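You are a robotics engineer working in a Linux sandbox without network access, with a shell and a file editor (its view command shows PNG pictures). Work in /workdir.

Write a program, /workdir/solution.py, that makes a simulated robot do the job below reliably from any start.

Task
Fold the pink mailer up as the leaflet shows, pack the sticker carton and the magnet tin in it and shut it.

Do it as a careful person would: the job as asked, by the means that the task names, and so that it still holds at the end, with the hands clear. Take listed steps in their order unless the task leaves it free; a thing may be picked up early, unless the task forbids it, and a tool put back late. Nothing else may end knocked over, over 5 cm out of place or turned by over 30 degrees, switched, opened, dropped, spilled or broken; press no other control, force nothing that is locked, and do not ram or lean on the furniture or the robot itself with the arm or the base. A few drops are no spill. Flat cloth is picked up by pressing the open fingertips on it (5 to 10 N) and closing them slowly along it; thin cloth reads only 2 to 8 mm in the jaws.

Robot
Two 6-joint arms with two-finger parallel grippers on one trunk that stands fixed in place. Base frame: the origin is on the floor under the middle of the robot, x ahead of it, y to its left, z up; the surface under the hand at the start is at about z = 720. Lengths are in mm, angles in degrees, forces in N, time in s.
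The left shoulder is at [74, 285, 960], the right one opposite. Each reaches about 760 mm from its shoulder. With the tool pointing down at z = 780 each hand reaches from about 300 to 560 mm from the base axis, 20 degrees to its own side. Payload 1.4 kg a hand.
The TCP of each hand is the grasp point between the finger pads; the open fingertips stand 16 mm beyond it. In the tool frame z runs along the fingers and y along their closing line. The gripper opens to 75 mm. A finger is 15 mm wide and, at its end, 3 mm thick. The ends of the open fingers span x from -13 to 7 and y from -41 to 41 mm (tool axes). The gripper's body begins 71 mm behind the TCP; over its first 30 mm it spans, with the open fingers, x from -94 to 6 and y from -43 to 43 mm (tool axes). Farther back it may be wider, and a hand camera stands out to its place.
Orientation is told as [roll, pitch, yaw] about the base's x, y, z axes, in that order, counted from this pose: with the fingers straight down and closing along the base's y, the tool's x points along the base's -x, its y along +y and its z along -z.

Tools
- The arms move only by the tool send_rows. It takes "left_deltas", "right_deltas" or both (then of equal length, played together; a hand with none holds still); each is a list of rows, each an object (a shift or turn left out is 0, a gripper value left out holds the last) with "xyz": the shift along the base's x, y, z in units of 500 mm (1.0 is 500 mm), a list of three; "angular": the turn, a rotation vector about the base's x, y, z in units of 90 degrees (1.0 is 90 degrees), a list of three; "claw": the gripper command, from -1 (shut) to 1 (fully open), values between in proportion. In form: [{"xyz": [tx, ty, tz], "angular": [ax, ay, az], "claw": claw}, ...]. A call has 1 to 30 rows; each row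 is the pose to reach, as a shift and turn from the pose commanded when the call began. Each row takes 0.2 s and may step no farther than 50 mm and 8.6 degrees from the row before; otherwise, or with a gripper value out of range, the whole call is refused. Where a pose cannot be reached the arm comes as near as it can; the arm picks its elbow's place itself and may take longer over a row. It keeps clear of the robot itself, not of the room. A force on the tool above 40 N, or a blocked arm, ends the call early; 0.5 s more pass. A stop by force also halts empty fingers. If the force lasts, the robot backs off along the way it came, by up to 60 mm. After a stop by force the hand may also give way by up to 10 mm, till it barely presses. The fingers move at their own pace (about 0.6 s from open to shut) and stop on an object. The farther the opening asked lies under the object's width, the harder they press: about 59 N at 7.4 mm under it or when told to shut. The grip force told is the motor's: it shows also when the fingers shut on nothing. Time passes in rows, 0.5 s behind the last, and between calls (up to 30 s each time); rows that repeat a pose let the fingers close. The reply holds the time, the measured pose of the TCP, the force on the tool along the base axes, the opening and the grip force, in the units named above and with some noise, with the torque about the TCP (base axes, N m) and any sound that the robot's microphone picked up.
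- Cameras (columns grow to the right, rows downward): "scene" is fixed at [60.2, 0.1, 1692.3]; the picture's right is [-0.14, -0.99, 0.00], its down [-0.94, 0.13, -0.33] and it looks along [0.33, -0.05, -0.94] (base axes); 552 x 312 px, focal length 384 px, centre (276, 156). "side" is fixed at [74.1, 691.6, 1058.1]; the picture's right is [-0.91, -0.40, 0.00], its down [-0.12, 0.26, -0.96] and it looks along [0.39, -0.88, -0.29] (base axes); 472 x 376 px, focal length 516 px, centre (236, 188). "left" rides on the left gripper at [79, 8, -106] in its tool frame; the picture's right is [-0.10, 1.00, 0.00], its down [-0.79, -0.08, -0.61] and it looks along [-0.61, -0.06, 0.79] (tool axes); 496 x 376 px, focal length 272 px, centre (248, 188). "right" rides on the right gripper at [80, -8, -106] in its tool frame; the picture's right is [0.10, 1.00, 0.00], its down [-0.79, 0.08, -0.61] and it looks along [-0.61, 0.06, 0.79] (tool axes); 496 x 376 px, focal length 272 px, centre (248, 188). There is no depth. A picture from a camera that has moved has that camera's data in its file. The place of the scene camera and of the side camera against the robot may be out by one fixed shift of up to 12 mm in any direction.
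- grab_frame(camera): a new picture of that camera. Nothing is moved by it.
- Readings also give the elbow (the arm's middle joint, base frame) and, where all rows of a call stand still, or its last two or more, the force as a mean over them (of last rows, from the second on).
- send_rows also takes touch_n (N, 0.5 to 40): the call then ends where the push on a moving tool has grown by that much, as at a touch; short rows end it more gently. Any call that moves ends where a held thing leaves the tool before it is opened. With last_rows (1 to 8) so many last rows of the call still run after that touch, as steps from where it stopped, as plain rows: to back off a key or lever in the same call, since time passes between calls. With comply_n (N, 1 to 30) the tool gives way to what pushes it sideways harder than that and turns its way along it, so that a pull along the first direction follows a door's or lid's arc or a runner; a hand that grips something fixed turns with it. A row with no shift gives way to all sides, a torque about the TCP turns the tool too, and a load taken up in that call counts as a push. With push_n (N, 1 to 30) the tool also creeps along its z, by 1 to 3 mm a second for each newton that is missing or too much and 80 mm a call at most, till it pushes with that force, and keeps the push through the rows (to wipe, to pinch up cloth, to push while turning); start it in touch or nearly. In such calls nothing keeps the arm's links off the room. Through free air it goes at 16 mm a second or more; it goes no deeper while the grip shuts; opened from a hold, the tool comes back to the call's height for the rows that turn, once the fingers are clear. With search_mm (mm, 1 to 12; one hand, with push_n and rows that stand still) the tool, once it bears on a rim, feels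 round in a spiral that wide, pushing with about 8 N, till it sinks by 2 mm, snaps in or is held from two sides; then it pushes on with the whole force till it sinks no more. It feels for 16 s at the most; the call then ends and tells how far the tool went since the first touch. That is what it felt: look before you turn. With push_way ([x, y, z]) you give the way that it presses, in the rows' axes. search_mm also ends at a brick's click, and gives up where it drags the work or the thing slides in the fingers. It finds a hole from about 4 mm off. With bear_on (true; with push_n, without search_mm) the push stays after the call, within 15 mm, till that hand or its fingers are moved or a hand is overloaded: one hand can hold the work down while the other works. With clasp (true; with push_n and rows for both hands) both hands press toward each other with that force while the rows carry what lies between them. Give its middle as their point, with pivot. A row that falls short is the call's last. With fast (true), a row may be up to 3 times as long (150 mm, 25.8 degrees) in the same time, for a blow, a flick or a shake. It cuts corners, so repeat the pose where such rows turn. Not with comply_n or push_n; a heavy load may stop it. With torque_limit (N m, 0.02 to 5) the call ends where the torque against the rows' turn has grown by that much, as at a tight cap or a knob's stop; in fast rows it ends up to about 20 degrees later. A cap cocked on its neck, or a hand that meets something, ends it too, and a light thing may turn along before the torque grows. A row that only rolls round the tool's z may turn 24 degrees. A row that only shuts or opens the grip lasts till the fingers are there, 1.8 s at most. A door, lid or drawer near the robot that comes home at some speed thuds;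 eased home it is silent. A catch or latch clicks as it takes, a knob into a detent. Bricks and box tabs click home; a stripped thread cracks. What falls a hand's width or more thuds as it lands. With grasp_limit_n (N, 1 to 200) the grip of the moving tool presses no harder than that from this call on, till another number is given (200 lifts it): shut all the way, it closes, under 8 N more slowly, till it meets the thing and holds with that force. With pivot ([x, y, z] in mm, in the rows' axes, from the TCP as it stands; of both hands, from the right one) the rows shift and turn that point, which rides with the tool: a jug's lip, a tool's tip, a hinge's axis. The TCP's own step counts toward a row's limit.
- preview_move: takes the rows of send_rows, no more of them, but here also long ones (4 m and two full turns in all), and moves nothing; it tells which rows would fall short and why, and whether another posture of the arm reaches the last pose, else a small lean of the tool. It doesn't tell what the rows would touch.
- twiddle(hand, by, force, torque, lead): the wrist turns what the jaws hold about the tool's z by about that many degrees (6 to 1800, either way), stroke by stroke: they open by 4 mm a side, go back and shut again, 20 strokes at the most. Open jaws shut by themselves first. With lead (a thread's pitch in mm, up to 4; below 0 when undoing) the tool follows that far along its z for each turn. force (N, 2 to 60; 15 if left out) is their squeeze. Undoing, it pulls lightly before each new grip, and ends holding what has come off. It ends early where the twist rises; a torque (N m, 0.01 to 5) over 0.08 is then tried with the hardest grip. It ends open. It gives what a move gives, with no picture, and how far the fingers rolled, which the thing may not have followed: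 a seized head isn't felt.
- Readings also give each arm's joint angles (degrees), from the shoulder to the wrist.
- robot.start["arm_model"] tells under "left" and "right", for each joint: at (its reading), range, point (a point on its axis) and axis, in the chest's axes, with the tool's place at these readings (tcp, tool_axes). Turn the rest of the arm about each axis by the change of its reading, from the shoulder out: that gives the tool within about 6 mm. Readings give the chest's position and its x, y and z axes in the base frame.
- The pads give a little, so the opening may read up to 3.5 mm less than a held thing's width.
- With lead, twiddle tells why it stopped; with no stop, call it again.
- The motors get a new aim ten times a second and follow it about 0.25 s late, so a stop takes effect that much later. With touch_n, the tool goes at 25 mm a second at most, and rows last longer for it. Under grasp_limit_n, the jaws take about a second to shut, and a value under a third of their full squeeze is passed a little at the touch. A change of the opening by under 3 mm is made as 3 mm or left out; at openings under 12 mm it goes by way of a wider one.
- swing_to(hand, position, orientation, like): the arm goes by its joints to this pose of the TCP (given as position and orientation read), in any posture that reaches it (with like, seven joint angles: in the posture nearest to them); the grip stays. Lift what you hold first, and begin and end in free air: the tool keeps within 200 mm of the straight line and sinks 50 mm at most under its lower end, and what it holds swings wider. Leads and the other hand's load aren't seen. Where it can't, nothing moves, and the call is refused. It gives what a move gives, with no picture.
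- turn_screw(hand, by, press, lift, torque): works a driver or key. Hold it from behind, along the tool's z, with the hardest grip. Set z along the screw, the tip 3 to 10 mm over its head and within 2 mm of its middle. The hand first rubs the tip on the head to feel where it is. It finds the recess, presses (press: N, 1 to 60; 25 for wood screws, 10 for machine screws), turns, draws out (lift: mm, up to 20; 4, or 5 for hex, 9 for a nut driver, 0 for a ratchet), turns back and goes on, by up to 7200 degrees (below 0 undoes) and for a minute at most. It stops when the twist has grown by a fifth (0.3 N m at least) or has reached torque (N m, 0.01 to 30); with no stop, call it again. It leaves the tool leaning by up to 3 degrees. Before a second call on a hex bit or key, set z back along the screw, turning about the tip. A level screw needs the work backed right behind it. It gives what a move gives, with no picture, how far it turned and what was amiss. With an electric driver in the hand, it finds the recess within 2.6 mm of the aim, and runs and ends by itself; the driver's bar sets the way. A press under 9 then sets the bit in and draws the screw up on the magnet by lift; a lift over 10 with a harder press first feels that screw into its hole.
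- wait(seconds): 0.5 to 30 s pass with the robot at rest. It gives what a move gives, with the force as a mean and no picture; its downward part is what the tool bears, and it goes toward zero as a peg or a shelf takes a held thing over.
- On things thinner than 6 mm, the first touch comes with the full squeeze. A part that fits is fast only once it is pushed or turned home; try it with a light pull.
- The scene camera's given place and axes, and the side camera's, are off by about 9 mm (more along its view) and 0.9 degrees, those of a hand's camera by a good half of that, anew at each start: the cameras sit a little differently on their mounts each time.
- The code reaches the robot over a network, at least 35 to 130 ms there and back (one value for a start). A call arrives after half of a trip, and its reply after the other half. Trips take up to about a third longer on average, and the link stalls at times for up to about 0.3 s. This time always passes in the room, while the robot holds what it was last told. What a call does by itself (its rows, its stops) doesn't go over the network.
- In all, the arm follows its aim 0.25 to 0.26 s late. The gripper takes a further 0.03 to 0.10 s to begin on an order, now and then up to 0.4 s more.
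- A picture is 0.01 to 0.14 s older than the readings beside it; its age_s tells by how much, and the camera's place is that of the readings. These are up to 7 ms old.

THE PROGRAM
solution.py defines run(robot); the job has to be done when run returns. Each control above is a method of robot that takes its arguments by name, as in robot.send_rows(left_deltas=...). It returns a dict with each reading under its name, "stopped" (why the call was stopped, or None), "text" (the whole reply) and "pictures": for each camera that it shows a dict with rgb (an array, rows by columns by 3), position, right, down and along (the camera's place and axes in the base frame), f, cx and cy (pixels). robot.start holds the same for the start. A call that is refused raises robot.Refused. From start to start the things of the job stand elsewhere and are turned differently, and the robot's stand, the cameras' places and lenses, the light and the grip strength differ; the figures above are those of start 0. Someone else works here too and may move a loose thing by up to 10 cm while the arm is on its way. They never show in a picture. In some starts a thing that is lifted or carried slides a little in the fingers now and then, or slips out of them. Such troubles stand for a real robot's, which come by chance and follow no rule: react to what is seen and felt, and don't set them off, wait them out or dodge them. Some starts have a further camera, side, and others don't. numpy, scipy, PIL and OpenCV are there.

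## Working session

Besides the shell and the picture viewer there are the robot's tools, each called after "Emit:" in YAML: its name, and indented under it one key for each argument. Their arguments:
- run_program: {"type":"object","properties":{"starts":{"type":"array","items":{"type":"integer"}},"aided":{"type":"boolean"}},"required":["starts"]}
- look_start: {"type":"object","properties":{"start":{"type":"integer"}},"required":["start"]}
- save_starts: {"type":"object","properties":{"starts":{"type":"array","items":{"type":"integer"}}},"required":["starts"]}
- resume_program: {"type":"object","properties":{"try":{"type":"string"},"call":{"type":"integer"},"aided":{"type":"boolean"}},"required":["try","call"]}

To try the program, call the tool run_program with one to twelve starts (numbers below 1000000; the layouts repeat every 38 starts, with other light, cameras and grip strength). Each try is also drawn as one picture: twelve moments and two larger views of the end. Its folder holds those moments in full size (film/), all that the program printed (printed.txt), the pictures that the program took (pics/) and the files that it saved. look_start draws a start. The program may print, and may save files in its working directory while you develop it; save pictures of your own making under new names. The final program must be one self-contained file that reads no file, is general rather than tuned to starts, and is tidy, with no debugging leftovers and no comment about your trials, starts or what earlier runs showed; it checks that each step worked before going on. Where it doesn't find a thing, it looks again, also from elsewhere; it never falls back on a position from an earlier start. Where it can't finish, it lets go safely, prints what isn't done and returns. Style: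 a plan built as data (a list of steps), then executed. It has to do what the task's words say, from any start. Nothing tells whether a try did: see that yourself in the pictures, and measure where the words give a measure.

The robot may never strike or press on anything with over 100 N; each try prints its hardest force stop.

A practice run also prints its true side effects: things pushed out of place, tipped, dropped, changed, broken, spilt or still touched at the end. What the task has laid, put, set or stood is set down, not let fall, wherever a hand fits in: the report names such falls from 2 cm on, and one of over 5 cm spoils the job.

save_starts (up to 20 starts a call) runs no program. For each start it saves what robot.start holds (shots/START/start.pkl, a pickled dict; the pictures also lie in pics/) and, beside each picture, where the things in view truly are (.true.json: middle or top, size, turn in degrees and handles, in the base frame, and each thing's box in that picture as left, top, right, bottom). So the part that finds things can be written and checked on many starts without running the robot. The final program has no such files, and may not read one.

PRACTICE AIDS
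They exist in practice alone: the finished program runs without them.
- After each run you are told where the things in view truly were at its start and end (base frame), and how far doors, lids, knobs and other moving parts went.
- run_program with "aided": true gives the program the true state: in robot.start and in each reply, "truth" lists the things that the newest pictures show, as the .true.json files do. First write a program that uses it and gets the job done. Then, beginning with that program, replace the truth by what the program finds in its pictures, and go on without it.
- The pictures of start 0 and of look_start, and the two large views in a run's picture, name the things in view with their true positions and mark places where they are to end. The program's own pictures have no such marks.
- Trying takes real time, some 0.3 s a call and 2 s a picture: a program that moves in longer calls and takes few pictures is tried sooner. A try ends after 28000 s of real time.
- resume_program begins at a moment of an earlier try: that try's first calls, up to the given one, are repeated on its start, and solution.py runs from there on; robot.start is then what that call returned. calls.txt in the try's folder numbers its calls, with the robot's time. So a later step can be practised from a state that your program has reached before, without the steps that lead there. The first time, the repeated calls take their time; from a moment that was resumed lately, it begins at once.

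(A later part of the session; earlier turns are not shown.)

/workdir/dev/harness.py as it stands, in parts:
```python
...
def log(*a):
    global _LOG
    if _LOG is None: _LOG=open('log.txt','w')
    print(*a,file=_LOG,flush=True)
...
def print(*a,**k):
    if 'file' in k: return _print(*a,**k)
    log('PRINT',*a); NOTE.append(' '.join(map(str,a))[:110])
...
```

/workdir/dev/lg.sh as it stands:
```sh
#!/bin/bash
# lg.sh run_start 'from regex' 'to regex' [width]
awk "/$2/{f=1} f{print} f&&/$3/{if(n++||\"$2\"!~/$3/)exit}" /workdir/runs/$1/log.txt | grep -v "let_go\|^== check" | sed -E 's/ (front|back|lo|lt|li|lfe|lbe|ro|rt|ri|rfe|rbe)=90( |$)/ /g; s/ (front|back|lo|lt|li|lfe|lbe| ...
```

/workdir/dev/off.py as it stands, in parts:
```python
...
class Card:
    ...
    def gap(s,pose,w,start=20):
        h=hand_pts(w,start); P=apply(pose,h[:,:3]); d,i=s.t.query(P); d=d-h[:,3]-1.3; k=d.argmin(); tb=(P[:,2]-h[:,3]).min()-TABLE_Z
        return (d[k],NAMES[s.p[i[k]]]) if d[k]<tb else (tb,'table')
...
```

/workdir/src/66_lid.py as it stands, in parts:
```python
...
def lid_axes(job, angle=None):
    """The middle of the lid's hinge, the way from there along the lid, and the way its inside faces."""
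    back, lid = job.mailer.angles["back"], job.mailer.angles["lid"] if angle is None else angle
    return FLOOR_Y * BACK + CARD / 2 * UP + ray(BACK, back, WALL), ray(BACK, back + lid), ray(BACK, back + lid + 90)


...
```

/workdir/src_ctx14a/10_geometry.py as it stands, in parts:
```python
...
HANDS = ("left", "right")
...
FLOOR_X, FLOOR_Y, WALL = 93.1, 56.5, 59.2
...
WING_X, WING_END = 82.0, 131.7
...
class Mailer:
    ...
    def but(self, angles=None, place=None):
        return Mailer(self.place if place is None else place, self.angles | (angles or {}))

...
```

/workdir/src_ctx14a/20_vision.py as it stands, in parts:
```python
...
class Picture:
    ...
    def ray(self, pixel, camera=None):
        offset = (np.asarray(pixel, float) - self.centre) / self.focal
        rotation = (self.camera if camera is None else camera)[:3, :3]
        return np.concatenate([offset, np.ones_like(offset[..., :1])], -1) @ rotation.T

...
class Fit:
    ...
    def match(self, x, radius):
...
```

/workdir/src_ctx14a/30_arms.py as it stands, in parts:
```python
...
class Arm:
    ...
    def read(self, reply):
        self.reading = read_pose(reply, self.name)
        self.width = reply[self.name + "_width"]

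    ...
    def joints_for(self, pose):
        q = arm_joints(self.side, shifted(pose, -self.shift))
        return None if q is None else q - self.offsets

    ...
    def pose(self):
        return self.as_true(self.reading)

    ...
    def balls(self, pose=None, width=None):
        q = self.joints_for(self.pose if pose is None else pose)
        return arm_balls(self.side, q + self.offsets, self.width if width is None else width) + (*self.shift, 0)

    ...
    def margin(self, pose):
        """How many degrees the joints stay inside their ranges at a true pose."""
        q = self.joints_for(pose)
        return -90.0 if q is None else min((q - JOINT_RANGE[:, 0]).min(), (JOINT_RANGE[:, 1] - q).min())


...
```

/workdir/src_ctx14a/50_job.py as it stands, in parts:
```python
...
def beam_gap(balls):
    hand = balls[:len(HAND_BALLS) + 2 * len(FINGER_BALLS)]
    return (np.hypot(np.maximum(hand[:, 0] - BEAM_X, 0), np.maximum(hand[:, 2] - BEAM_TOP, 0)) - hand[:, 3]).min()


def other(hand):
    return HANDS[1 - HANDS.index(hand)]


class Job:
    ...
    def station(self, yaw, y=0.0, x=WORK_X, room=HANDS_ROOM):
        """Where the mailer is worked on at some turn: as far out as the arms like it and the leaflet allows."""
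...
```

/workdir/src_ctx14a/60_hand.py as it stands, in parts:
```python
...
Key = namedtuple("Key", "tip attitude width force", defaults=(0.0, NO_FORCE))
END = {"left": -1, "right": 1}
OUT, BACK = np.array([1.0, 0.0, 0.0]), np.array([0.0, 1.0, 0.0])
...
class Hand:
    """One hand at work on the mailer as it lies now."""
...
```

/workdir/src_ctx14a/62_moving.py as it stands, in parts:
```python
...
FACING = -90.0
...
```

```bash
cd /workdir; dev/lg.sh 082_start210 'pack the carton try 1' 'STEP 12' | cut -c1-170 | head -70; dev/lg.sh 082_start203 'raise the front wall try 1' 'try 2' | grep LOOK | cut -c1-150
```

```text
#### pack the carton try 1
[640] LOOK 0.69 n 561 1s (416,0,-103) err(1,-5,0) lid=-33 tuck=59 lw=91 rw=90
spot carton eye z 2019 reach 600 match -0.05 off 427
spot carton eye z 984 reach 600 match 0.00 off 571
spot carton eye z 2019 reach 600 match 0.42 off 381
spot carton eye z 897 reach 120 match 0.63 off 4
649 pick_up l(-378,-67,30.6) w75 F(0,0,-2)
spot carton eye z 839 reach 120 match 0.48 off 4
652 pick_up l(-379,-69,2.9) w75 F(0,1,-2)
655 pick_up l(-377,-70,3.2) w47.2 g11 F(0,0,1)
[656] stopped: stopped in row 6 (left hand): the held thing left the tool; the comman before [1.2, -0.2, -0.2] [0.0, 0.9, -0.4] af
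659 send r(397,-37,208.8) w75 F(0,0,1) | Cx=432 Cy=381
659 carry l(-375,-71,83.8) w0 F(0,0,0)
PRINT Trying to pack the carton: the carton is not firmly in the fingers
#### pack the carton try 2
[672] LOOK 0.71 n 574 0s (416,0,-103) err(1,-5,0) lid=-32 tuck=59 lw=91 rw=90
spot carton eye z 2019 reach 600 match 0.05 off 378
spot carton eye z 986 reach 600 match 0.00 off 546
spot carton eye z 2019 reach 600 match 0.41 off 378
spot carton eye z 898 reach 120 match 0.63 off 4
681 pick_up l(-374,-77,30.3) w75 F(0,0,-1)
spot carton eye z 840 reach 120 match 0.50 off 3
684 pick_up l(-372,-78,2.6) w75 F(0,0,-2)
687 pick_up l(-370,-79,3.1) w47.2 g12 F(0,0,1)
688 carry l(-369,-80,82.6) w45 F(0,0,2) | Cx=429 Cy=379
[689] stopped: stopped in row 1 (left hand): the held thing left the tool; the comman before [-3.1, -0.9, -1.2] [0.0, 0.6, -0.6] a
692 send r(397,-36,209.3) w75 F(0,0,0)
692 carry l(-365,-78,84.1) w0 F(0,0,0)
PRINT Trying to pack the carton: the carton is not firmly in the fingers
#### pack the carton try 3
[705] LOOK 0.70 n 566 1s (415,0,-103) err(0,-5,0) lid=-33 tuck=59 lw=91 rw=91
spot carton eye z 2019 reach 600 match 0.08 off 376
spot carton eye z 986 reach 600 match 0.00 off 568
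spot carton eye z 2019 reach 600 match 0.40 off 376
spot carton eye z 899 reach 120 match 0.62 off 3
714 pick_up l(-369,-77,31.1) w75 F(0,0,-2)
spot carton eye z 839 reach 120 match 0.49 off 4
717 pick_up l(-368,-77,2.3) w75 F(0,0,-2)
720 pick_up l(-367,-80,2.7) w47.5 g8 F(0,0,1)
721 carry l(-367,-82,82.2) w47.5 g8 F(0,0,2) | Cx=426 Cz=808
722 carry l(-23,-1,89.6) w47.5 g8 F(0,0,0) | Cy=23 Cz=814
723 carry l(-22,-1,33.8) w47.5 g8 F(0,0,-2) | Cz=758
724 settle l(-23,-1,31.0) w47.5 g8 F(0,0,-1) | Cz=755
725 carry l(-24,-1,7.3) w47.5 g8 F(0,1,-3) | Cz=732
726 carry l(-23,-1,6.9) w59 F(0,1,-3)
727 carry l(-24,-4,86.4) w59 F(0,-1,2)
[732] LOOK 0.68 n 555 1s (416,0,-103) err(1,-5,0) lid=-32 tuck=59 lw=91 rw=90
spot carton eye z 982 reach 40 match 0.74 off 5
STEP 12 @635 pack the carton: ok x3 (416,0,-103) err(1,-5,0) lid=-32 tuck=59 lw=91 rw=90 Trying to pack the carton: the carton is 
[88] LOOK 0.88 n 925 0s (332,-39,-45) err(1,-1,0) 
[106] LOOK 0.90 n 752 0s (373,-44,-14) err(0,1,0) 
[124] LOOK 0.91 n 763 0s (382,-42,-9) err(-1,1,1) 
[142] LOOK 0.92 n 778 0s (386,-42,-8) err(0,0,1) 
[160] LOOK 0.92 n 785 0s (388,-41,-8) err(-1,1,0) 
[178] LOOK 0.92 n 786 0s (391,-41,-7) err(0,1,0) 
[196] LOOK 0.91 n 792 0s (395,-41,-6) err(0,1,0) 
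[214] LOOK 0.91 n 794 0s (400,-39,-3) err(1,1,1) 
[226] LOOK 0.89 n 777 2s (400,-39,-3) err(1,1,1) 
```

```bash
cd /workdir; grep -l "leant\|blocked" runs/07[5-9]*/log.txt runs/08*/log.txt; grep -h "leant\|blocked" runs/07[5-9]*/log.txt runs/08*/log.txt | cut -c1-220; sed -n 396,440p runs/082_start202/log.txt | cut -c1-200; cat dev/dry.py; ls runs/082_start202/film runs/082_start202/ck*
```

```text
runs/075_start12/log.txt
runs/075_start21/log.txt
runs/075_start24/log.txt
runs/075_start25/log.txt
runs/075_start26/log.txt
runs/075_start30/log.txt
runs/075_start32/log.txt
runs/075_start34/log.txt
runs/075_start35/log.txt
runs/075_start37/log.txt
runs/077_start38/log.txt
runs/077_start43/log.txt
runs/077_start44/log.txt
runs/077_start46/log.txt
runs/077_start48/log.txt
runs/077_start49/log.txt
runs/077_start50/log.txt
runs/077_start52/log.txt
runs/077_start65/log.txt
runs/077_start69/log.txt
runs/077_start74/log.txt
runs/078_start45/log.txt
runs/078_start56/log.txt
runs/078_start57/log.txt
runs/078_start58/log.txt
runs/078_start59/log.txt
runs/078_start66/log.txt
runs/078_start68/log.txt
runs/078_start71/log.txt
runs/078_start77/log.txt
runs/078_start84/log.txt
runs/078_start87/log.txt
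runs/080_start112/log.txt
runs/080_start150/log.txt
runs/080_start188/log.txt
runs/082_start200/log.txt
runs/082_start201/log.txt
runs/082_start202/log.txt
runs/082_start203/log.txt
runs/082_start204/log.txt
runs/082_start205/log.txt
runs/082_start206/log.txt
runs/082_start207/log.txt
runs/082_start208/log.txt
runs/082_start209/log.txt
runs/082_start210/log.txt
runs/082_start226/log.txt
   [620] ['the right forearm leant on something, up to 7 N']
   [621] ['the right forearm leant on something, up to 4 N']
   [615] ['the right forearm leant on something, up to 9 N']
   [616] ['the right forearm leant on something, up to 7 N']
   [681] ['the right forearm leant on something, up to 5 N']
   [567] ['the right forearm leant on something, up to 5 N']
   [568] ['the right forearm leant on something, up to 6 N']
   [694] ['the right forearm leant on something, up to 7 N']
   [695] ['the right forearm leant on something, up to 7 N']
   [605] ['the right forearm leant on something, up to 5 N']
   [583] ['the right forearm leant on something, up to 6 N']
   [601] ['the right forearm leant on something, up to 7 N']
   [562] ['the right forearm leant on something, up to 6 N']
   [563] ['the right forearm leant on something, up to 6 N']
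   [682] ['the right forearm leant on something, up to 6 N']
   [683] ['the right forearm leant on something, up to 5 N']
   [550] ['the right forearm leant on something, up to 10 N']
   [551] ['the right forearm leant on something, up to 8 N']
   [568] ['the right forearm leant on something, up to 7 N']
   [592] ['the right forearm leant on something, up to 4 N']
   [601] ['the right forearm leant on something, up to 6 N']
   [602] ['the right forearm leant on something, up to 6 N']
   [574] ['the right forearm leant on something, up to 7 N']
   [575] ['the right forearm leant on something, up to 6 N']
   [558] ['the right forearm leant on something, up to 7 N']
   [559] ['the right forearm leant on something, up to 5 N']
   [607] ['the right forearm leant on something, up to 8 N']
   [608] ['the right forearm leant on something, up to 8 N']
   [585] ['the right forearm leant on something, up to 7 N']
   [586] ['the right forearm leant on something, up to 5 N']
   [572] ['the right forearm leant on something, up to 9 N']
   [573] ['the right forearm leant on something, up to 7 N']
   [588] ['the right forearm leant on something, up to 8 N']
   [589] ['the right forearm leant on something, up to 6 N']
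   [551] ['the right forearm leant on something, up to 9 N']
   [552] ['the right forearm leant on something, up to 7 N']
   [575] ['the right forearm leant on something, up to 8 N']
   [576] ['the right forearm leant on something, up to 4 N']
   [597] ['the right forearm leant on something, up to 8 N']
   [598] ['the right forearm leant on something, up to 7 N']
   [616] ['the right forearm leant on something, up to 6 N']
   [617] ['the right forearm leant on something, up to 5 N']
   [661] ['the right forearm leant on something, up to 8 N']
   [607] ['the right forearm leant on something, up to 5 N']
   [608] ['the right forearm leant on something, up to 5 N']
   [589] ['the right forearm leant on something, up to 5 N']
   [590] ['the right forearm leant on something, up to 5 N']
   [589] ['the right forearm leant on something, up to 5 N']
   [590] ['the right forearm leant on something, up to 5 N']
   [556] ['the right forearm leant on something, up to 8 N']
   [557] ['the right forearm leant on something, up to 8 N']
   [588] ['the right forearm leant on something, up to 7 N']
   [589] ['the right forearm leant on something, up to 6 N']
   [579] ['the right forearm leant on something, up to 8 N']
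   [580] ['the right forearm leant on something, up to 5 N']
   [557] ['the right forearm leant on something, up to 8 N']
   [558] ['the right forearm leant on something, up to 8 N']
   [555] ['the right forearm leant on something, up to 6 N']
   [556] ['the right forearm leant on something, up to 5 N']
   [580] ['the right forearm leant on something, up to 10 N']
   [581] ['the right forearm leant on something, up to 6 N']
   [560] ['the right forearm leant on something, up to 10 N']
   [561] ['the right forearm leant on something, up to 7 N']
   [583] ['the right forearm leant on something, up to 5 N']
   [584] ['the right forearm leant on something, up to 5 N']
   [561] ['the right forearm leant on something, up to 11 N']
   [562] ['the right forearm leant on something, up to 8 N']
   [579] stopped: stopped in row 6 (right hand): the arm was blocked (forearm on the oth before [0.5, 0.0, 11.8] [-5.8, -3.1, 5.3] after [0.5, 0.3, -0.2] [0.1, 0.9, 0.1]
   [579] ['the right forearm leant on something, up to 10 N']
   [693] ['the right forearm leant on something, up to 8 N']
   [694] ['the right forearm leant on something, up to 6 N']
   [623] ['the right forearm leant on something, up to 7 N']
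   [624] ['the right forearm leant on something, up to 7 N']
   [665] ['the right forearm leant on something, up to 6 N']
   [666] ['the right forearm leant on something, up to 6 N']
   [563] ['the right forearm leant on something, up to 8 N']
   [564] ['the right forearm leant on something, up to 8 N']
   [573] ['the right forearm leant on something, up to 7 N']
   [574] ['the right forearm leant on something, up to 5 N']
   [593] ['the right forearm leant on something, up to 7 N']
   [594] ['the right forearm leant on something, up to 5 N']
   [610] ['the right forearm leant on something, up to 4 N']
   [608] ['the right forearm leant on something, up to 9 N']
   [609] ['the right forearm leant on something, up to 8 N']
   [573] ['the right forearm leant on something, up to 8 N']
   [574] ['the right forearm leant on something, up to 8 N']
  554 withdraw l(-78,-66,77.7) w30 F(-1,0,2) | 
[559] LOOK share 0.68 n 582 2s (416,46,-105) err(-0,-4,-1) front=90 back=90 lid=-30 tuck=67 lo=90 lt=90 li=90 lfe=90 lbe=90 lw=92 ro=90 rt=90 ri=90 rfe=90 rbe=90
STEP 10 @526 fold the tuck flap: ok x1 (416,46,-105) err(-0,-4,-1) front=90 back=90 lid=-30 tuck=67 lo=90 lt=90 li=90 lfe=90 lbe=90 lw=92 ro=90 rt=90 ri=90 rfe=90 rbe=90 
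== checkpoint 560 step 11 fold the right wing t=820.8
#### fold the right wing try 1
  563 reach l(-41,-54,41.1) w43 F(1,0,-1) | 
  565 grip l(-40,-56,38.4) w2.5 g59 F(0,-0,-1) | x=418
  566 take_front l(6,-52,40.1) w2.5 g59 F(0,0,-0) | x=410 y=4
  567 held_for l(-42,-58,35.4) w2.5 g59 F(-0,-0,-14) | 
[570] LOOK share 0.69 n 270 1s (414,-2,-103) err(4,-7,-0) front=90 back=90 lid=-29 tuck=66 lo=90 lt=90 li=90 lfe=90 lbe=90 lw=93 ro=90 rt=90 ri=90 rfe=90 rbe=90
  572 reach r(108,84,109.7) w36 F(0,0,0) | 
  575 grip r(107,84,114.9) w2.2 g60 F(0,1,-0) | 
  576 bend_wing r(103,71,122.0) w2.2 g59 F(-2,1,-2) | rw=28 lid=-29
  577 bend_wing r(94,62,127.3) w2.2 g59 F(-4,5,-6) | rw=57 lid=-23
  578 bend_wing r(82,58,129.3) w2.0 g58 F(-1,4,-3) | rw=87 lid=-20 x=412
   [579] stopped: stopped in row 6 (right hand): the arm was blocked (forearm on the oth before [0.5, 0.0, 11.8] [-5.8, -3.1, 5.3] after [0.5, 0.3, -0.2] [0.1, 0.9, 0.1]
   [579] ['the right forearm leant on something, up to 10 N']
   REFUSED swing_to it found no way there; nothing moved
   REFUSED swing_to it found no way there; nothing moved
  579 bend_wing r(66,60,131.3) w2.0 g59 F(0,0,0) | rw=116 tuck=62 lid=-22
PRINT Trying to fold the right wing: the right hand was stopped
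  580 let_go l(-41,-60,39.1) w2.5 g58 F(0,0,-0) | 
  581 let_go l(-42,-60,38.8) w18 F(0,-0,0) | 
  582 let_go r(66,60,131.2) w2.0 g59 F(-0,-0,0) | 
  583 let_go r(67,60,131.3) w18 F(-0,0,-0) | rw=76 lid=-31 x=417 y=24 yaw=-101
  584 let_go l(-89,-64,84.3) w18 F(-1,0,3) | 
  585 let_go r(38,16,174.0) w18 F(-1,-1,1) | rw=65 y=26
[592] LOOK share 0.70 n 582 2s (418,23,-101) err(-0,-3,-0) front=90 back=90 lid=-31 tuck=64 lo=90 lt=90 li=90 lfe=90 lbe=90 lw=92 ro=90 rt=90 ri=90 rfe=90 rbe=90 rw=65
== checkpoint 593 step 11 retry t=876.3
#### fold the right wing try 2
  596 reach l(-42,-56,37.1) w43 F(0,-0,1) | 
  600 grip l(-39,-54,40.3) w2.5 g59 F(-0,-0,2) | x=421
  601 take_front l(-21,-58,39.9) w2.5 g59 F(1,-0,-1) | x=412 y=7 yaw=-103
  602 settle l(-41,-56,39.4) w2.5 g59 F(1,0,-1) | y=5
  603 held_for l(-43,-57,36.2) w2.5 g59 F(1,-0,-15) | 
[606] LOOK share 0.70 n 252 1s (412,3,-103) err(0,-2,0) front=90 back=90 lid=-32 tuck=65 lo=90 lt=90 li=90 lfe=90 lbe=90 lw=91 ro=90 rt=90 ri=90 rfe=90 rbe=90 rw=65
  608 reach r(116,79,92.9) w52 F(-1,-0,-0) | 
  612 flatten_wing r(89,73,102.9) w52 F(-1,-0,-0) | rw=82
  613 flatten_wing r(73,74,104.2) w52 F(-2,-1,-1) | rw=109
  614 flatten_wing r(58,74,104.8) w46 F(-1,-0,-1) | rw=129 lid=-34
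  615 flatten_wing r(47,72,106.1) w36 F(-2,0,-2) | rw=139 lid=-37
  616 flatten_wing r(38,72,104.2) w28 F(-2,0,-1) | rw=151 lid=-35
  617 grip r(37,75,102.4) w10 F(-1,-0,-0) | rw=171 lid=-32
  618 flatten_wing r(49,59,103.6) w75 F(1,0,0) | rw=93 lid=-36
  619 flatten_wing r(119,58,103.1) w75 F(1,-0,0) | 
"""kinematic dry run of the whole plan on given starts: crashes, reach, row limits, clearances"""
exec(open('/workdir/dev/off.py').read())
import os,json,traceback,collections
g=m.__dict__; R=Rotation
class Refused(Exception): pass
def where(): return '/'.join(f.name for f in traceback.extract_stack() if f.filename=='<string>' and f.name not in ('look','move','send','stroke','travel','<module>','carry_out','<lambda>','attempt'))
class Mock:
    Refused=Refused
    def __init__(s,n): s.start=pickle.load(open(f'/workdir/shots/{n}/start.pkl','rb')); s.t=0; s.n=0; s.warn={}
    def note(s,kind,v):
        k=(kind,s.step[-12:]+':'+where()); s.warn[k]=min(v,s.warn.get(k,99))
    def reply(s,text=''):
        r={'time_s':s.t,'stopped':None,'text':text}
        for h in HANDS:
            T=s.P[h]; r[h+'_position']=T[:3,3]; r[h+'_orientation']=R.from_matrix(T[:3,:3]@TOOL_DOWN.T).as_euler('xyz',degrees=True)
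            r[h+'_width']=s.W[h]; r[h+'_ft_force']=[0,0,0]; r[h+'_torque']=[0,0,0]; r[h+'_grip_force']=0; r[h+'_joint angles']=[0]*7
        return r
    def send_rows(s,**k):
        s.n+=1; job=s.job; w=where()
        for h in HANDS:
            T0=last=s.C[h]; a=job.arms[h]
            for i,row in enumerate(k.get(h+'_deltas',[])):
                T=frame(R.from_rotvec(np.array(row['angular'])*90,degrees=True).as_matrix()@T0[:3,:3],T0[:3,3]+500*np.array(row['xyz']))
                d,an=apart(last,T)
                if d>50 or an>8.6: raise Refused(f'step {d:.0f} {an:.1f}')
                last=T; s.W[h]=(row['claw']+1)*37.5
                if i%2==0 or i==len(k[h+'_deltas'])-1:
                    p=a.as_true(T); B=a.balls(p,s.W[h])
                    if beam_gap(B)<8: s.note('beam',beam_gap(B))
                    if a.margin(p)<2.5: s.note('joint%d'%np.argmin(np.minimum(a.joints_for(p)-JOINT_RANGE[:,0],JOINT_RANGE[:,1]-a.joints_for(p))),a.margin(p))
                    if job.leaflet is not None:
                        v=gap(B,balls_at(apply(job.leaflet,LEAFLET_GRID),17))
                        if v<10: s.note('leaflet',v)
                    if 'carry' not in w:
                        for n,pl in s.things.items():
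                            v=gap(B,balls_at(apply(pl,THING_GRID),10))
                            if v<5 and n not in job.packed: s.note(n,v)
                    if w.endswith('go') or w.endswith('carry/move'):
                        v=gap(B,balls_at(card_points(job.mailer),3)) if job.mailer else 99
                        if v<-1: s.note('card',v)
            s.P[h]=last; s.C[h]=last
            dz=TABLE_Z+55*('hold_ridge' in w)-apply(a.as_true(last),TIP)[2]
            if dz>0: s.P[h]=shifted(last,(0,0,dz))
            if h+'_deltas' in k and w.endswith('seat_tabs/grip'): s.W[h]=9
            if h+'_deltas' in k and 'carry' in w:
                name=[f.f_locals['name'] for f,_ in traceback.walk_stack(None) if f.f_code.co_name=='carry'][0]
                if s.W[h]<1: s.W[h]=THING_WIDTH[name]; s.things[name]=frame(a.as_true(last)[:3,:3]@TOOL_DOWN,apply(a.as_true(last),TIP)*(1,1,0)+(0,0,720))
        v=gap(*[a.balls(a.as_true(s.P[h]),s.W[h]) for h,a in job.arms.items()])
        if v<3: s.note('hands',v)
        s.t+=.2*len(k.get('left_deltas') or k.get('right_deltas'))+.5
        return s.reply('heard: click, click' if 'seat_tabs' in w else '')
    def grab_frame(s,camera): s.n+=1; return {'pictures':{camera:s.start['pictures'][camera]}}
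    def swing_to(s,**k): return s.reply()
    def wait(s,seconds): return s.reply()
def track(self,*a,hands=HANDS,**k):
    for h in hands: self.watch(h)
Job.track=track; find_leaflet0=find_leaflet
for n in map(int,sys.argv[1:]):
    mock=Mock(n); job=mock.job=Job(mock); mock.P={h:a.command.copy() for h,a in job.arms.items()}; mock.C=dict(mock.P); mock.W={h:a.width for h,a in job.arms.items()}
    T={t['name']:t for t in json.load(open(f'/workdir/shots/{n}/pics/000_scene.true.json'))['things']}
    mock.things={k:on_table(*T[N]['centre'][:2],T[N]['yaw']) for k,N in (('carton','sticker carton'),('tin','magnet tin'))}
    g['spot_thing']=lambda p,name,mid,reach,level=720:(on_table(*mock.things[name][:2,3],yaw_of(mock.things[name])),1.0)
    M=Mailer(on_table(*T['pink mailer']['centre'][:2],T['pink mailer']['yaw']))
    def cal(rig,guess):
        for name,arm in rig.arms.items():
            arm.offsets=np.array(eval(os.environ.get('OFF','[0]*6')),float); u=shifted(PARKED[name],(30,-180*arm.side,0)); arm.shift=np.array(eval(os.environ.get('SH','[0]*3')),float)-(arm.as_true(u)-u)[:3,3]
        for name,arm in rig.arms.items():
            V=viewpoints(arm,apply(guess.place,BLANK_MIDDLE))
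            if len(V)<4: print('  few views',name,len(V))
            for pose in V+[PARKED[name]]: rig.travel(name,[pose],75)
        return M
    p0=Picture(mock.start['pictures']['scene']); [hide_balls(p0,a.balls()) for a in job.arms.values()]; LF=find_leaflet0(p0,M); g['find_leaflet']=lambda *a:LF
    g['calibrate']=cal; g['find_blank']=lambda p:M
    try:
        for step in PLAN:
            mock.step=step.name
            if not carry_out(job,step): print('  FAILED',step.name); break
        let_go(job)
    except Exception: print(traceback.format_exc()[-700:])
    print(n,'t=%.0f calls %d'%(mock.t,mock.n),'x',job.station(0)[0,3].round(),job.station(-90)[0,3].round(),'; '.join(f'{k[0]} {k[1]} {v:.0f}' for k,v in mock.warn.items()))
runs/082_start202/ck_0001.pkl
runs/082_start202/ck_0029.pkl
runs/082_start202/ck_0051.pkl
runs/082_start202/ck_0058.pkl
runs/082_start202/ck_0137.pkl
runs/082_start202/ck_0172.pkl
runs/082_start202/ck_0229.pkl
runs/082_start202/ck_0281.pkl
runs/082_start202/ck_0312.pkl
runs/082_start202/ck_0403.pkl
runs/082_start202/ck_0477.pkl
runs/082_start202/ck_0526.pkl
runs/082_start202/ck_0560.pkl
runs/082_start202/ck_0593.pkl
runs/082_start202/ck_0629.pkl
runs/082_start202/ck_0669.pkl
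runs/082_start202/ck_0706.pkl
runs/082_start202/ck_0763.pkl

runs/082_start202/film:
00_0s.png
01_69s.png
02_122s.png
03_276s.png
04_435s.png
05_511s.png
06_691s.png
07_817s.png
08_927s.png
09_971s.png
10_1028s.png
11_1134s.png
```

```bash
cd /workdir; python3 - <<'E'
import glob,re
for f in sorted(glob.glob('runs/078*/log.txt')+glob.glob('runs/082*/log.txt')):
    L=open(f).read().split('\n'); cur=[]; 
    for l in L:
        m=re.match(r'\s+\d+ rock \w\(.*?\) w([\d.]+).*\| ?(.*)',l)
        if m:
            a=re.search(r'(front|tuck)=(-?\d+)',m[2]); cur.append('%s/%s'%(m[1].split('.')[0],a[2] if a else '-'))
        elif 'stopped' in l and cur: cur.append('STOP')
        elif cur and 'LOOK' in l: print(f[5:17],' '.join(cur)); cur=[]
E
```

```text
078_start45/ 66/- 66/9 65/19 59/27 STOP 54/8 STOP
078_start45/ 70/- 69/10 68/20 64/31 49/34 74/14 75/-
078_start54/ 67/- 67/9 66/18 65/28 60/34 74/13 74/-
078_start54/ 68/- 67/10 66/20 65/31 57/38 74/16 74/-
078_start56/ 67/- 67/9 66/18 64/28 63/36 74/14 75/-
078_start56/ 70/- 70/8 69/19 67/30 64/39 74/16 74/-
078_start57/ 68/- 68/10 67/19 66/28 63/36 75/14 75/-
078_start57/ 72/- 71/10 70/21 68/32 63/40 75/17 75/-
078_start58/ 68/- 68/10 67/19 66/28 54/32 74/12 75/-
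078_start58/ 70/- 69/9 68/20 67/32 64/41 74/17 75/-
078_start59/ 68/- 68/9 67/19 66/28 57/33 74/13 75/-
078_start59/ 70/- 69/9 69/20 67/32 56/37 74/16 75/-
078_start66/ 68/- 68/8 67/19 67/28 65/36 74/14 75/-
078_start66/ 71/- 71/9 69/20 68/32 62/40 74/17 74/-
078_start68/ 69/- 68/9 68/18 66/28 55/32 74/6 75/10
078_start68/ 70/- 69/10 68/20 66/32 55/37 74/16 75/-
078_start71/ 67/- 66/8 65/17 65/27 58/33 74/7 75/10
078_start71/ 70/- 70/10 69/21 67/32 64/40 74/16 75/-
078_start77/ 65/- 65/10 64/19 63/28 58/34 74/13 75/-
078_start77/ 69/- 69/11 68/21 63/31 57/38 74/14 75/-
078_start84/ 68/- 68/10 67/19 66/29 64/36 74/14 75/-
078_start84/ 70/- 70/10 69/22 67/32 65/41 75/17 75/-
078_start87/ 69/- 68/9 68/19 66/28 60/35 74/14 75/-
078_start87/ 71/- 71/11 70/22 68/34 54/38 74/16 75/-
082_start200 66/- 66/9 65/18 64/28 60/34 74/12 75/-
082_start200 71/- 71/10 70/20 68/32 61/39 75/16 75/-
082_start201 69/- 68/10 68/19 67/28 61/35 74/13 75/-
082_start201 71/- 71/11 70/22 67/33 61/40 75/16 75/-
082_start202 66/- 66/9 65/18 64/27 STOP 59/10 STOP
082_start202 70/- 70/10 69/20 67/32 62/40 74/17 75/-
082_start203 71/- 70/10 70/20 60/28 55/33 STOP 45/9 STOP
082_start203 70/- 70/10 69/22 64/32 49/34 74/14 75/-
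082_start204 65/- 65/8 64/18 63/27 55/32 75/12 75/-
082_start204 68/- 67/9 66/20 65/31 57/38 74/16 75/-
082_start205 67/- 66/9 65/18 65/27 55/33 STOP 31/10 STOP
082_start205 67/- 66/16 65/26 64/35 58/41 74/17 75/-
082_start205 69/- 69/10 68/21 64/31 54/37 74/15 75/-
082_start206 69/- 69/9 68/19 67/28 64/36 74/14 75/-
082_start206 69/- 69/10 68/20 67/31 60/39 74/16 75/-
082_start207 68/- 68/9 67/18 66/28 62/35 74/13 75/-
082_start207 70/- 70/9 69/20 67/31 61/39 74/16 75/-
082_start208 67/- 67/9 66/18 65/28 62/36 74/13 74/-
082_start208 69/- 68/8 67/19 66/30 59/38 74/15 75/-
082_start209 68/- 68/9 67/18 66/28 62/36 74/14 75/-
082_start209 73/- 72/9 71/20 69/32 66/41 75/17 75/-
082_start210 67/- 67/8 66/18 65/28 64/36 74/14 75/-
082_start210 70/- 69/10 68/20 67/32 64/41 74/18 75/-
082_start226 67/- 66/10 66/19 65/28 55/33 74/5 75/10
082_start226 71/- 70/10 69/20 68/32 60/39 74/16 75/-
```

```bash
cd /workdir; cat dev/off.py; cat > dev/armgap.py <<'E'
exec(open('/workdir/dev/off.py').read())
import glob
sys.modules['<run_path>']=m
def load(p): return pickle.load(open(p,'rb'))[-1]
job=load('runs/082_start202/ck_0560.pkl')
def name(i):
    return 'hand%d'%i if i<8 else 'finger' if i<20 else ['upper']*7+['elbow']*2+['fore']*6+['wrist']*2 and (['upper%d'%k for k in range(7)]+['elbow']*2+['fore%d'%k for k in range(6)]+['wrist0','wrist1'])[i-20]
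for side in HANDS:
    job.mailer=job.mailer.but({'lid':-30},job.station(FACING-14*END[side]))
    w,h=Hand(job,side),Hand(job,other(side))
    hk=Key(40*OUT-FLOOR_Y*BACK+ray(-BACK,91.5,39),(42,-1.5,90),0.5)
    HB=h.arm.balls(h.pose(hk),2)
    hinge,along,inward=lid_axes(job)
    for angle in (0,60,90,104,118):
        radial=ray(OUT,angle,1,inward); slant=np.interp(angle,(0,90),(20,10))
        k=Key(hinge+60*along+WING_X*OUT+25*radial,(-ray(radial,slant,1,along),-ray(radial,slant+90,1,along)),0.5)
        B=w.arm.balls(w.pose(k),2); D=cdist(B[:,:3],HB[:,:3])-B[:,3:]-HB[:,3]; i,j=np.unravel_index(D.argmin(),D.shape)
        print(side,angle,'gap %.0f'%D.min(),name(i),name(j),B[i].round(),HB[j].round(),w.arm.joints_for(w.pose(k)).round())
E
python3 dev/armgap.py; cat runs/082_start202/calls.txt | sed -n 575,582p
```

```text
import glob,sys,types,pickle
src=''.join(open(f).read() for f in sorted(glob.glob('/workdir/src/*.py')))
m=types.ModuleType('<run_path>'); exec(src,m.__dict__); sys.modules['<run_path>']=m; globals().update({k:v for k,v in m.__dict__.items() if not k.startswith('__')})
np.set_printoptions(suppress=True,linewidth=200,precision=1)
def wrap(d): return (d+180.0)%360.0-180.0
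def load(p): return pickle.load(open('/workdir/runs/'+p,'rb'))[1]
def hand_pts(w,start=20):
    P=[]
    for z in np.arange(16-start,-61,-6.):
        x0,x1,t=[np.interp(-z,-FINGER[:,0],FINGER[:,k]) for k in (1,2,3)]
        for x in np.linspace(x0,x1,max(2,int((x1-x0)/10))):
            for s in (-1,1): P+=[(x,s*(w/2+t),z,0),(x,s*w/2,z,0)]
    for z in (-62,-71):
        for x in np.linspace(-94,6,9): P+=[(x,s*y,z,0) for s in(-1,1) for y in (0,20,43)]
    return np.vstack([P,HAND_BALLS])
def fine_card(mailer,skip=()):
    g=np.array([(x,y,CARD/2) for x in np.arange(-216,217,5.) for y in np.arange(-114,280,5.)]); p=panel_at(g[:,:2]).astype(int)-1
    g=np.vstack([g,RIM_POINT+CARD/2*UP]); p=np.concatenate([p,RIM_PANEL]); k=(p>=0)&~np.isin(p,[NAMES.index(n) for n in skip])
    return placed(np.array(list(mailer.frames().values())),p[k],g[k]),p[k]
from scipy.spatial import cKDTree
class Card:
    def __init__(s,mailer,skip=()): pts,s.p=fine_card(mailer,skip); s.t=cKDTree(pts)
    def gap(s,pose,w,start=20):
        h=hand_pts(w,start); P=apply(pose,h[:,:3]); d,i=s.t.query(P); d=d-h[:,3]-1.3; k=d.argmin(); tb=(P[:,2]-h[:,3]).min()-TABLE_Z
        return (d[k],NAMES[s.p[i[k]]]) if d[k]<tb else (tb,'table')
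def box_tool(place,s,tip,lean,pitch,roll=0):
    t=np.tan(np.radians([lean,pitch])); r=np.radians(roll)
    return place@tool_at(np.array(tip)*(s,1,1),(-s*t[0],t[1],-1),np.array([s*np.sin(r),-np.cos(r),0]))
left 0 gap 172 finger finger [463. 132. 837.   8.] [379. -47. 865.  19.] [  1.  39. 104.  16.  19. -41.]
left 60 gap 134 finger finger [427. 117. 892.  20.] [379. -47. 865.  19.] [ 25.   9. 139. -25.  91.  21.]
left 90 gap 76 hand6 finger [300.  57. 864.  28.] [354. -53. 866.  19.] [ 41.  18. 121.   2. 129.  44.]
left 104 gap 35 hand6 finger [314.  19. 862.  28.] [354. -53. 866.  19.] [ 44.  29. 103.  27. 140.  61.]
left 118 gap -4 hand6 finger [336. -16. 854.  28.] [354. -53. 866.  19.] [ 46.  45.  77.  59. 145.  82.]
right 0 gap 172 finger finger [ 463. -132.  837.    8.] [379.  47. 865.  19.] [  1.  45.  97.  24.  16. -41.]
right 60 gap 134 finger finger [ 427. -117.  892.   20.] [379.  47. 865.  19.] [ 23.  15. 134. -20.  87.  20.]
right 90 gap 76 hand6 finger [300. -57. 864.  28.] [354.  53. 866.  19.] [ 39.  23. 117.   5. 125.  42.]
right 104 gap 35 hand6 finger [314. -19. 862.  28.] [354.  53. 866.  19.] [ 42.  33.  99.  30. 136.  58.]
right 118 gap -4 hand6 finger [336.  16. 854.  28.] [354.  53. 866.  19.] [ 44.  49.  72.  63. 142.  79.]
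575 845.7 s send_rows
576 847.6 s send_rows
577 849.5 s send_rows
578 851.3 s send_rows
579 853.4 s send_rows
580 854.4 s send_rows
581 855.8 s send_rows
582 856.6 s send_rows
```

```bash
cd /workdir; for d in runs/082*; do python3 - $d <<'E'
import sys,re,glob
d=sys.argv[1]; L=open(d+'/log.txt').read()
n=[int(x) for x in re.findall(r'\[(\d+)\] \[.the right forearm',L)]
C={int(l.split()[0]):float(l.split()[1]) for l in open(d+'/calls.txt') if l[0].isdigit()}
print(d,n,[C[k] for k in n],[f.split('/')[-1] for f in sorted(glob.glob(d+'/film/*')) if abs(int(f.split('_')[-1][:-5])-C[n[0]])<15] if n else '')
E
done; grep -h "^   \[[0-9]*\] \[" runs/078*/log.txt runs/08[02]*/log.txt | sed 's/^   \[[0-9]*\] //; s/[0-9]\+/N/g' | sort | uniq -c | sort -rn | cut -c1-200 | head -20
```

```text
runs/082_start200 [583, 584] [820.6, 823.2] []
runs/082_start201 [561, 562] [835.8, 838.5] []
runs/082_start202 [579] [853.4] []
runs/082_start203 [693, 694] [935.5, 938.0] []
runs/082_start204 [623, 624] [920.2, 922.9] []
runs/082_start205 [665, 666] [913.6, 916.2] ['08_922s.png']
runs/082_start206 [563, 564] [793.0, 795.6] []
runs/082_start207 [573, 574] [837.2, 839.8] []
runs/082_start208 [593, 594] [822.5, 825.1] ['07_809s.png']
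runs/082_start209 [610] [908.0] []
runs/082_start210 [608, 609] [883.8, 886.4] []
runs/082_start226 [573, 574] [837.2, 839.8] []
     54 ['heard: click, click']
     49 ['the right forearm leant on something, up to N N']
      1 ['right hand out of reach, approached as far as the arm can: row N (row N: the arm would meet the other arm; short by N.N mm and N.N degrees)']
```

```bash
cd /workdir; cat > dev/armgap.py <<'E'
exec(open('/workdir/dev/off.py').read())
job=pickle.load(open('runs/082_start202/ck_0560.pkl','rb'))[-1]
N=['hand%d'%i for i in range(8)]+['fingerA%d'%k for k in range(6)]+['fingerB%d'%k for k in range(6)]+['upper%d'%k for k in range(7)]+['elbow']*2+['fore%d'%k for k in range(6)]+['wrist0','wrist1']
for side in HANDS:
    job.mailer=job.mailer.but({'lid':-22},job.station(FACING-14*END[side]))
    w,h=Hand(job,side),Hand(job,other(side))
    hk=Key(40*OUT-FLOOR_Y*BACK+ray(-BACK,91.5,36),(42,-1.5,90),0.5)
    HB=h.arm.balls(h.pose(hk),2)
    hinge,along,inward=lid_axes(job.__class__ and type('J',(),{'mailer':job.mailer.but({'lid':-30})}))
    for angle in (90,104,118):
        radial=ray(OUT,angle,1,inward); slant=np.interp(angle,(0,90),(20,10))
        k=Key(hinge+60*along+WING_X*OUT+25*radial,(-ray(radial,slant,1,along),-ray(radial,slant+90,1,along)),0.5)
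        B=w.arm.balls(w.pose(k),2); D=cdist(B[:,:3],HB[:,:3])-B[:,3:]-HB[:,3]
        o=np.argsort(D.min(1))[:7]
        print(side,angle,[(N[i],N[D[i].argmin()],round(D[i].min())) for i in o],'limbs',round(D[20:].min()),N[20+D[20:].min(1).argmin()],N[D[20:].min(0).argmin()],'beam',round(beam_gap(B)))
E
python3 dev/armgap.py; python3 - <<'E'
import json
for h in ('left','right'): print(json.load(open(f'/workdir/start0/pics/000_{h}.json')))
E
```

```text
left 90 [('hand6', 'fingerB5', 76), ('hand3', 'fingerA5', 81), ('fingerA3', 'fingerA5', 89), ('hand7', 'fingerA5', 90), ('hand4', 'hand1', 96), ('fingerA2', 'fingerA5', 101), ('hand5', 'hand1', 105)] limbs 137 wrist1 wrist0 beam 112
left 104 [('hand6', 'fingerB5', 35), ('hand3', 'hand1', 54), ('hand7', 'fingerA5', 55), ('hand4', 'hand1', 65), ('hand5', 'hand1', 68), ('fingerA3', 'fingerA5', 73), ('wrist1', 'wrist0', 83)] limbs 83 wrist1 wrist0 beam 126
left 118 [('hand6', 'fingerB5', -5), ('hand7', 'fingerA5', 21), ('hand5', 'wrist1', 28), ('wrist1', 'wrist0', 30), ('hand3', 'hand1', 35), ('hand4', 'hand1', 39), ('wrist0', 'wrist0', 41)] limbs 30 wrist1 wrist0 beam 148
right 90 [('hand6', 'fingerA5', 76), ('hand2', 'fingerB5', 81), ('fingerB3', 'fingerB5', 89), ('hand7', 'fingerB5', 90), ('hand4', 'hand0', 96), ('fingerB2', 'fingerB5', 101), ('hand5', 'hand0', 105)] limbs 137 wrist1 wrist0 beam 112
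right 104 [('hand6', 'fingerA5', 35), ('hand2', 'hand0', 54), ('hand7', 'fingerB5', 55), ('hand4', 'hand0', 65), ('hand5', 'hand0', 68), ('fingerB3', 'fingerB5', 73), ('hand3', 'fingerB5', 84)] limbs 84 wrist1 wrist0 beam 126
right 118 [('hand6', 'fingerA5', -5), ('hand7', 'fingerB5', 21), ('hand5', 'wrist1', 29), ('wrist1', 'wrist0', 33), ('hand2', 'hand0', 35), ('hand4', 'hand0', 39), ('wrist0', 'wrist0', 44)] limbs 33 wrist1 wrist0 beam 148
{'position': [192.8, 40.2, 1039.8], 'right': [0.0992, 0.9951, -0.0018], 'down': [0.7803, -0.0767, 0.6208], 'along': [0.6176, -0.0631, -0.784], 'f': 272.2, 'cx': 248.0, 'cy': 188.0, 'age_s': 0.033}
{'position': [221.2, -260.5, 1135.3], 'right': [-0.0968, 0.9953, 0.0052], 'down': [0.7968, 0.0743, 0.5996], 'along': [0.5963, 0.0622, -0.8003], 'f': 272.2, 'cx': 248.0, 'cy': 188.0, 'age_s': 0.042}
```

View /workdir/runs/082_start205/film/08_922s.png

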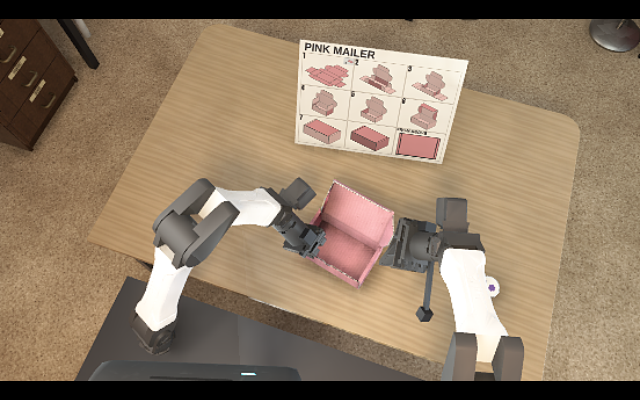

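```bash
cd /workdir; cat > dev/armgap.py <<'E'
exec(open('/workdir/dev/off.py').read())
job=pickle.load(open('runs/082_start202/ck_0560.pkl','rb'))[-1]
side='right'; card=None
for yaw,hx,lean,top,slant2 in [(14,40,42,118,10),(14,55,42,118,10),(14,55,50,118,10),(14,55,56,118,10),(14,60,50,118,10),(14,55,50,113,10),(14,55,50,118,18),(14,55,50,118,25),(14,55,50,118,2),(14,60,54,114,10),(14,55,54,114,10)]:
    job.mailer=job.mailer.but({'lid':-30},job.station(FACING-yaw*END[side]))
    w,h=Hand(job,side),Hand(job,other(side))
    hk=Key(hx*OUT-FLOOR_Y*BACK+ray(-BACK,91.5,36),(lean,-1.5,90),0.5)
    HB=h.arm.balls(h.pose(hk),2)
    hinge,along,inward=lid_axes(job); angle=top
    radial=ray(OUT,angle,1,inward); slant=slant2
    k=Key(hinge+60*along+WING_X*OUT+25*radial,(-ray(radial,slant,1,along),-ray(radial,slant+90,1,along)),0.5)
    B=w.arm.balls(w.pose(k),2); D=cdist(B[:,:3],HB[:,:3])-B[:,3:]-HB[:,3]
    C=Card(job.mailer,('front',))
    print(yaw,hx,lean,top,slant2,'hand %.0f limbs %.0f'%(D[:20].min(),D[20:].min()),'margins %.0f %.0f'%(w.arm.margin(w.pose(k)),h.arm.margin(h.pose(hk))),'holder card %.1f %s'%C.gap(h.pose(hk),2,0),'open %.1f %s'%C.gap(h.pose(hk),42,0))
E
python3 dev/armgap.py; grep -n "^FINGER\b\|^FINGER =" -A2 src/*.py; sed -n 76,112p src/10_geometry.py; grep -h "held_for" runs/082*/log.txt | awk '{print $3,$4,$5,$6}' | tr '\n' ';' | cut -c1-1500
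```

```text
14 40 42 118 10 hand -5 limbs 33 margins 25 47 holder card 10.5 left top open 10.2 left top
14 55 42 118 10 hand 10 limbs 45 margins 25 44 holder card 1.4 left inner open 1.0 left inner
14 55 50 118 10 hand 24 limbs 68 margins 25 39 holder card -0.9 left inner open -0.9 left inner
14 55 56 118 10 hand 35 limbs 85 margins 25 33 holder card -1.0 left outer open -1.0 left outer
14 60 50 118 10 hand 29 limbs 72 margins 25 39 holder card -0.5 left inner open 0.3 left front ear
14 55 50 113 10 hand 38 limbs 86 margins 37 39 holder card -0.9 left inner open -0.9 left inner
14 55 50 118 18 hand 21 limbs 83 margins 21 39 holder card -0.9 left inner open -0.9 left inner
14 55 50 118 25 hand 26 limbs 99 margins 18 39 holder card -0.9 left inner open -0.9 left inner
14 55 50 118 2 hand 34 limbs 57 margins 28 39 holder card -0.9 left inner open -0.9 left inner
14 60 54 114 10 hand 47 limbs 98 margins 36 35 holder card 0.3 left inner open 0.4 left inner
14 55 54 114 10 hand 42 limbs 94 margins 36 35 holder card 0.4 left outer open -0.1 left outer
src/20_vision.py:280:FINGER = np.array([(16, -5, 6.5, 2.5), (-4, -22, 6.5, 5), (-24, -38, 6.5, 12), (-40, -56, 6.5, 20), (-60, -92, 6.5, 28)])
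src/20_vision.py-281-GRIPPER_BODY = np.array([(x, y, z) for x in (-94, 7) for y in (-65, 65) for z in (-60, -72)], float)
src/20_vision.py-282-

CARD = 2.6
FLOOR_X, FLOOR_Y, WALL = 93.1, 56.5, 59.2
EAR_X, EAR_END = 89.9, 142.2
TOP_X, INNER_X, INNER_END = 152.3, 159.2, 217.0
LID_Y, TUCK_Y, TUCK_END = 115.7, 225.3, 278.0
WING_X, WING_END = 82.0, 131.7
SLOT_X, SLOT_Y = (84.3, 88.7), (18.0, 42.0)


def mirrored(points, sx=1, sy=1):
    return [(sx * x, sy * y) for x, y in points]


def both_halves(points):
    return points + mirrored(points, sx=-1)[::-1]


def mailer_panels():
    """name: (parent, a point of the hinge, the way from the hinge into the panel, outline)."""
    notch = [(10 * np.sin(a), -LID_Y + 10 * np.cos(a)) for a in np.radians([90, 68, 45, 22, 1])]
    corner = [(58.5 + 19 * np.cos(a), TUCK_END - 19 + 19 * np.sin(a)) for a in np.radians([0, 22, 45, 68, 90])]
    panels = {
        "floor": (None, None, None, both_halves([(FLOOR_X, -FLOOR_Y), (FLOOR_X, FLOOR_Y)])),
        "front": ("floor", (0, -FLOOR_Y), (0, -1), both_halves([(EAR_X, -FLOOR_Y), (EAR_X, -LID_Y)] + notch)),
        "back": ("floor", (0, FLOOR_Y), (0, 1), both_halves([(EAR_X, FLOOR_Y), (EAR_X, LID_Y)])),
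        "lid": ("back", (0, LID_Y), (0, 1), both_halves([(WING_X, LID_Y), (WING_X, TUCK_Y)])),
        "tuck": ("lid", (0, TUCK_Y), (0, 1), both_halves([(77.5, TUCK_Y)] + corner)),
    }
    ear = [(EAR_X, 59.8), (138.5, 60.6), (EAR_END, 64.5), (EAR_END, 97.8), (117.3, 111.8), (EAR_X, 113.8)]
    wing = [(WING_X, 117.8), (94, 120.7), (104, 127.2), (113.8, 136.6), (123.7, 151), (WING_END, 164),
            (WING_END, 200.8), (WING_X, 218.3)]
    for s, side in ((-1, "left"), (1, "right")):
        def strip(x0, y0, x1, y1):
            return mirrored([(x0, -y0), (x1, -y1), (x1, y1), (x0, y0)], s)
        panels[side + " outer"] = ("floor", (s * FLOOR_X, 0), (s, 0), strip(FLOOR_X, 58, TOP_X, 58))
        panels[side + " top"] = (side + " outer", (s * TOP_X, 0), (s, 0), strip(TOP_X, 54.8, INNER_X, 54.6))
r(42,-55,35.8) w2.6 g59 F(0,-0,-14);l(-41,-56,35.6) w2.6 g59 F(-1,-0,-13);l(-42,-56,36.9) w2.6 g59 F(0,-0,-14);r(41,-56,36.0) w2.6 g54 F(0,-0,-13);l(-43,-56,36.1) w2.6 g54 F(0,-0,-14);l(-43,-55,37.6) w2.6 g54 F(1,-0,-15);r(41,-57,35.3) w2.5 g59 F(1,-0,-13);l(-41,-57,35.1) w2.5 g59 F(-1,-0,-13);l(-42,-58,35.4) w2.5 g59 F(-0,-0,-14);l(-43,-57,36.2) w2.5 g59 F(1,-0,-15);r(42,-56,35.8) w2.6 g53 F(0,-0,-13);l(-42,-58,34.9) w2.6 g53 F(-0,-0,-13);l(-42,-56,35.3) w2.6 g53 F(-0,-0,-14);r(41,-57,36.1) w2.6 g54 F(0,-0,-13);l(-41,-57,35.6) w2.6 g54 F(-0,-0,-13);l(-41,-58,35.1) w2.6 g54 F(-1,-0,-13);r(40,-55,38.5) w2.6 g53 F(0,-0,-14);l(-43,-56,35.0) w2.6 g53 F(0,-0,-14);l(-43,-55,36.1) w2.6 g53 F(0,-0,-14);r(42,-58,34.8) w2.5 g57 F(1,-0,-13);l(-42,-56,35.0) w2.5 g57 F(-0,-0,-13);l(-42,-57,35.1) w2.5 g57 F(-0,-0,-14);r(42,-56,36.8) w2.6 g57 F(0,-0,-14);l(-41,-56,36.4) w2.6 g57 F(-0,-0,-14);l(-43,-56,36.6) w2.6 g57 F(0,-0,-15);r(41,-56,36.5) w2.4 g59 F(0,-0,-14);l(-41,-56,37.8) w2.4 g59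 F(-0,-0,-14);l(-42,-55,37.1) w2.4 g59 F(0,-0,-14);r(42,-56,37.5) w2.6 g57 F(-0,-0,-15);l(-41,-55,37.5) w2.6 g57 F(-0,-0,-14);l(-44,-56,35.6) w2.6 g57 F(0,-0,-14);r(42,-55,37.8) w2.7 g60 F(-0,-0,-14);l(-41,-58,35.3) w2.4 g60 F(-0,-0,-13);l(-43,-55,35.7) w2.4 g59 F(0,-0,-14);r(41,-57,35.8) w2.7 g60 F(0,-0,-14);l(-41,-57,36.4) w2.4 g60 F(-0,-0,-14);l(-41,-56,35.1) w2.7 g60 F(-1,-0,-13);
```

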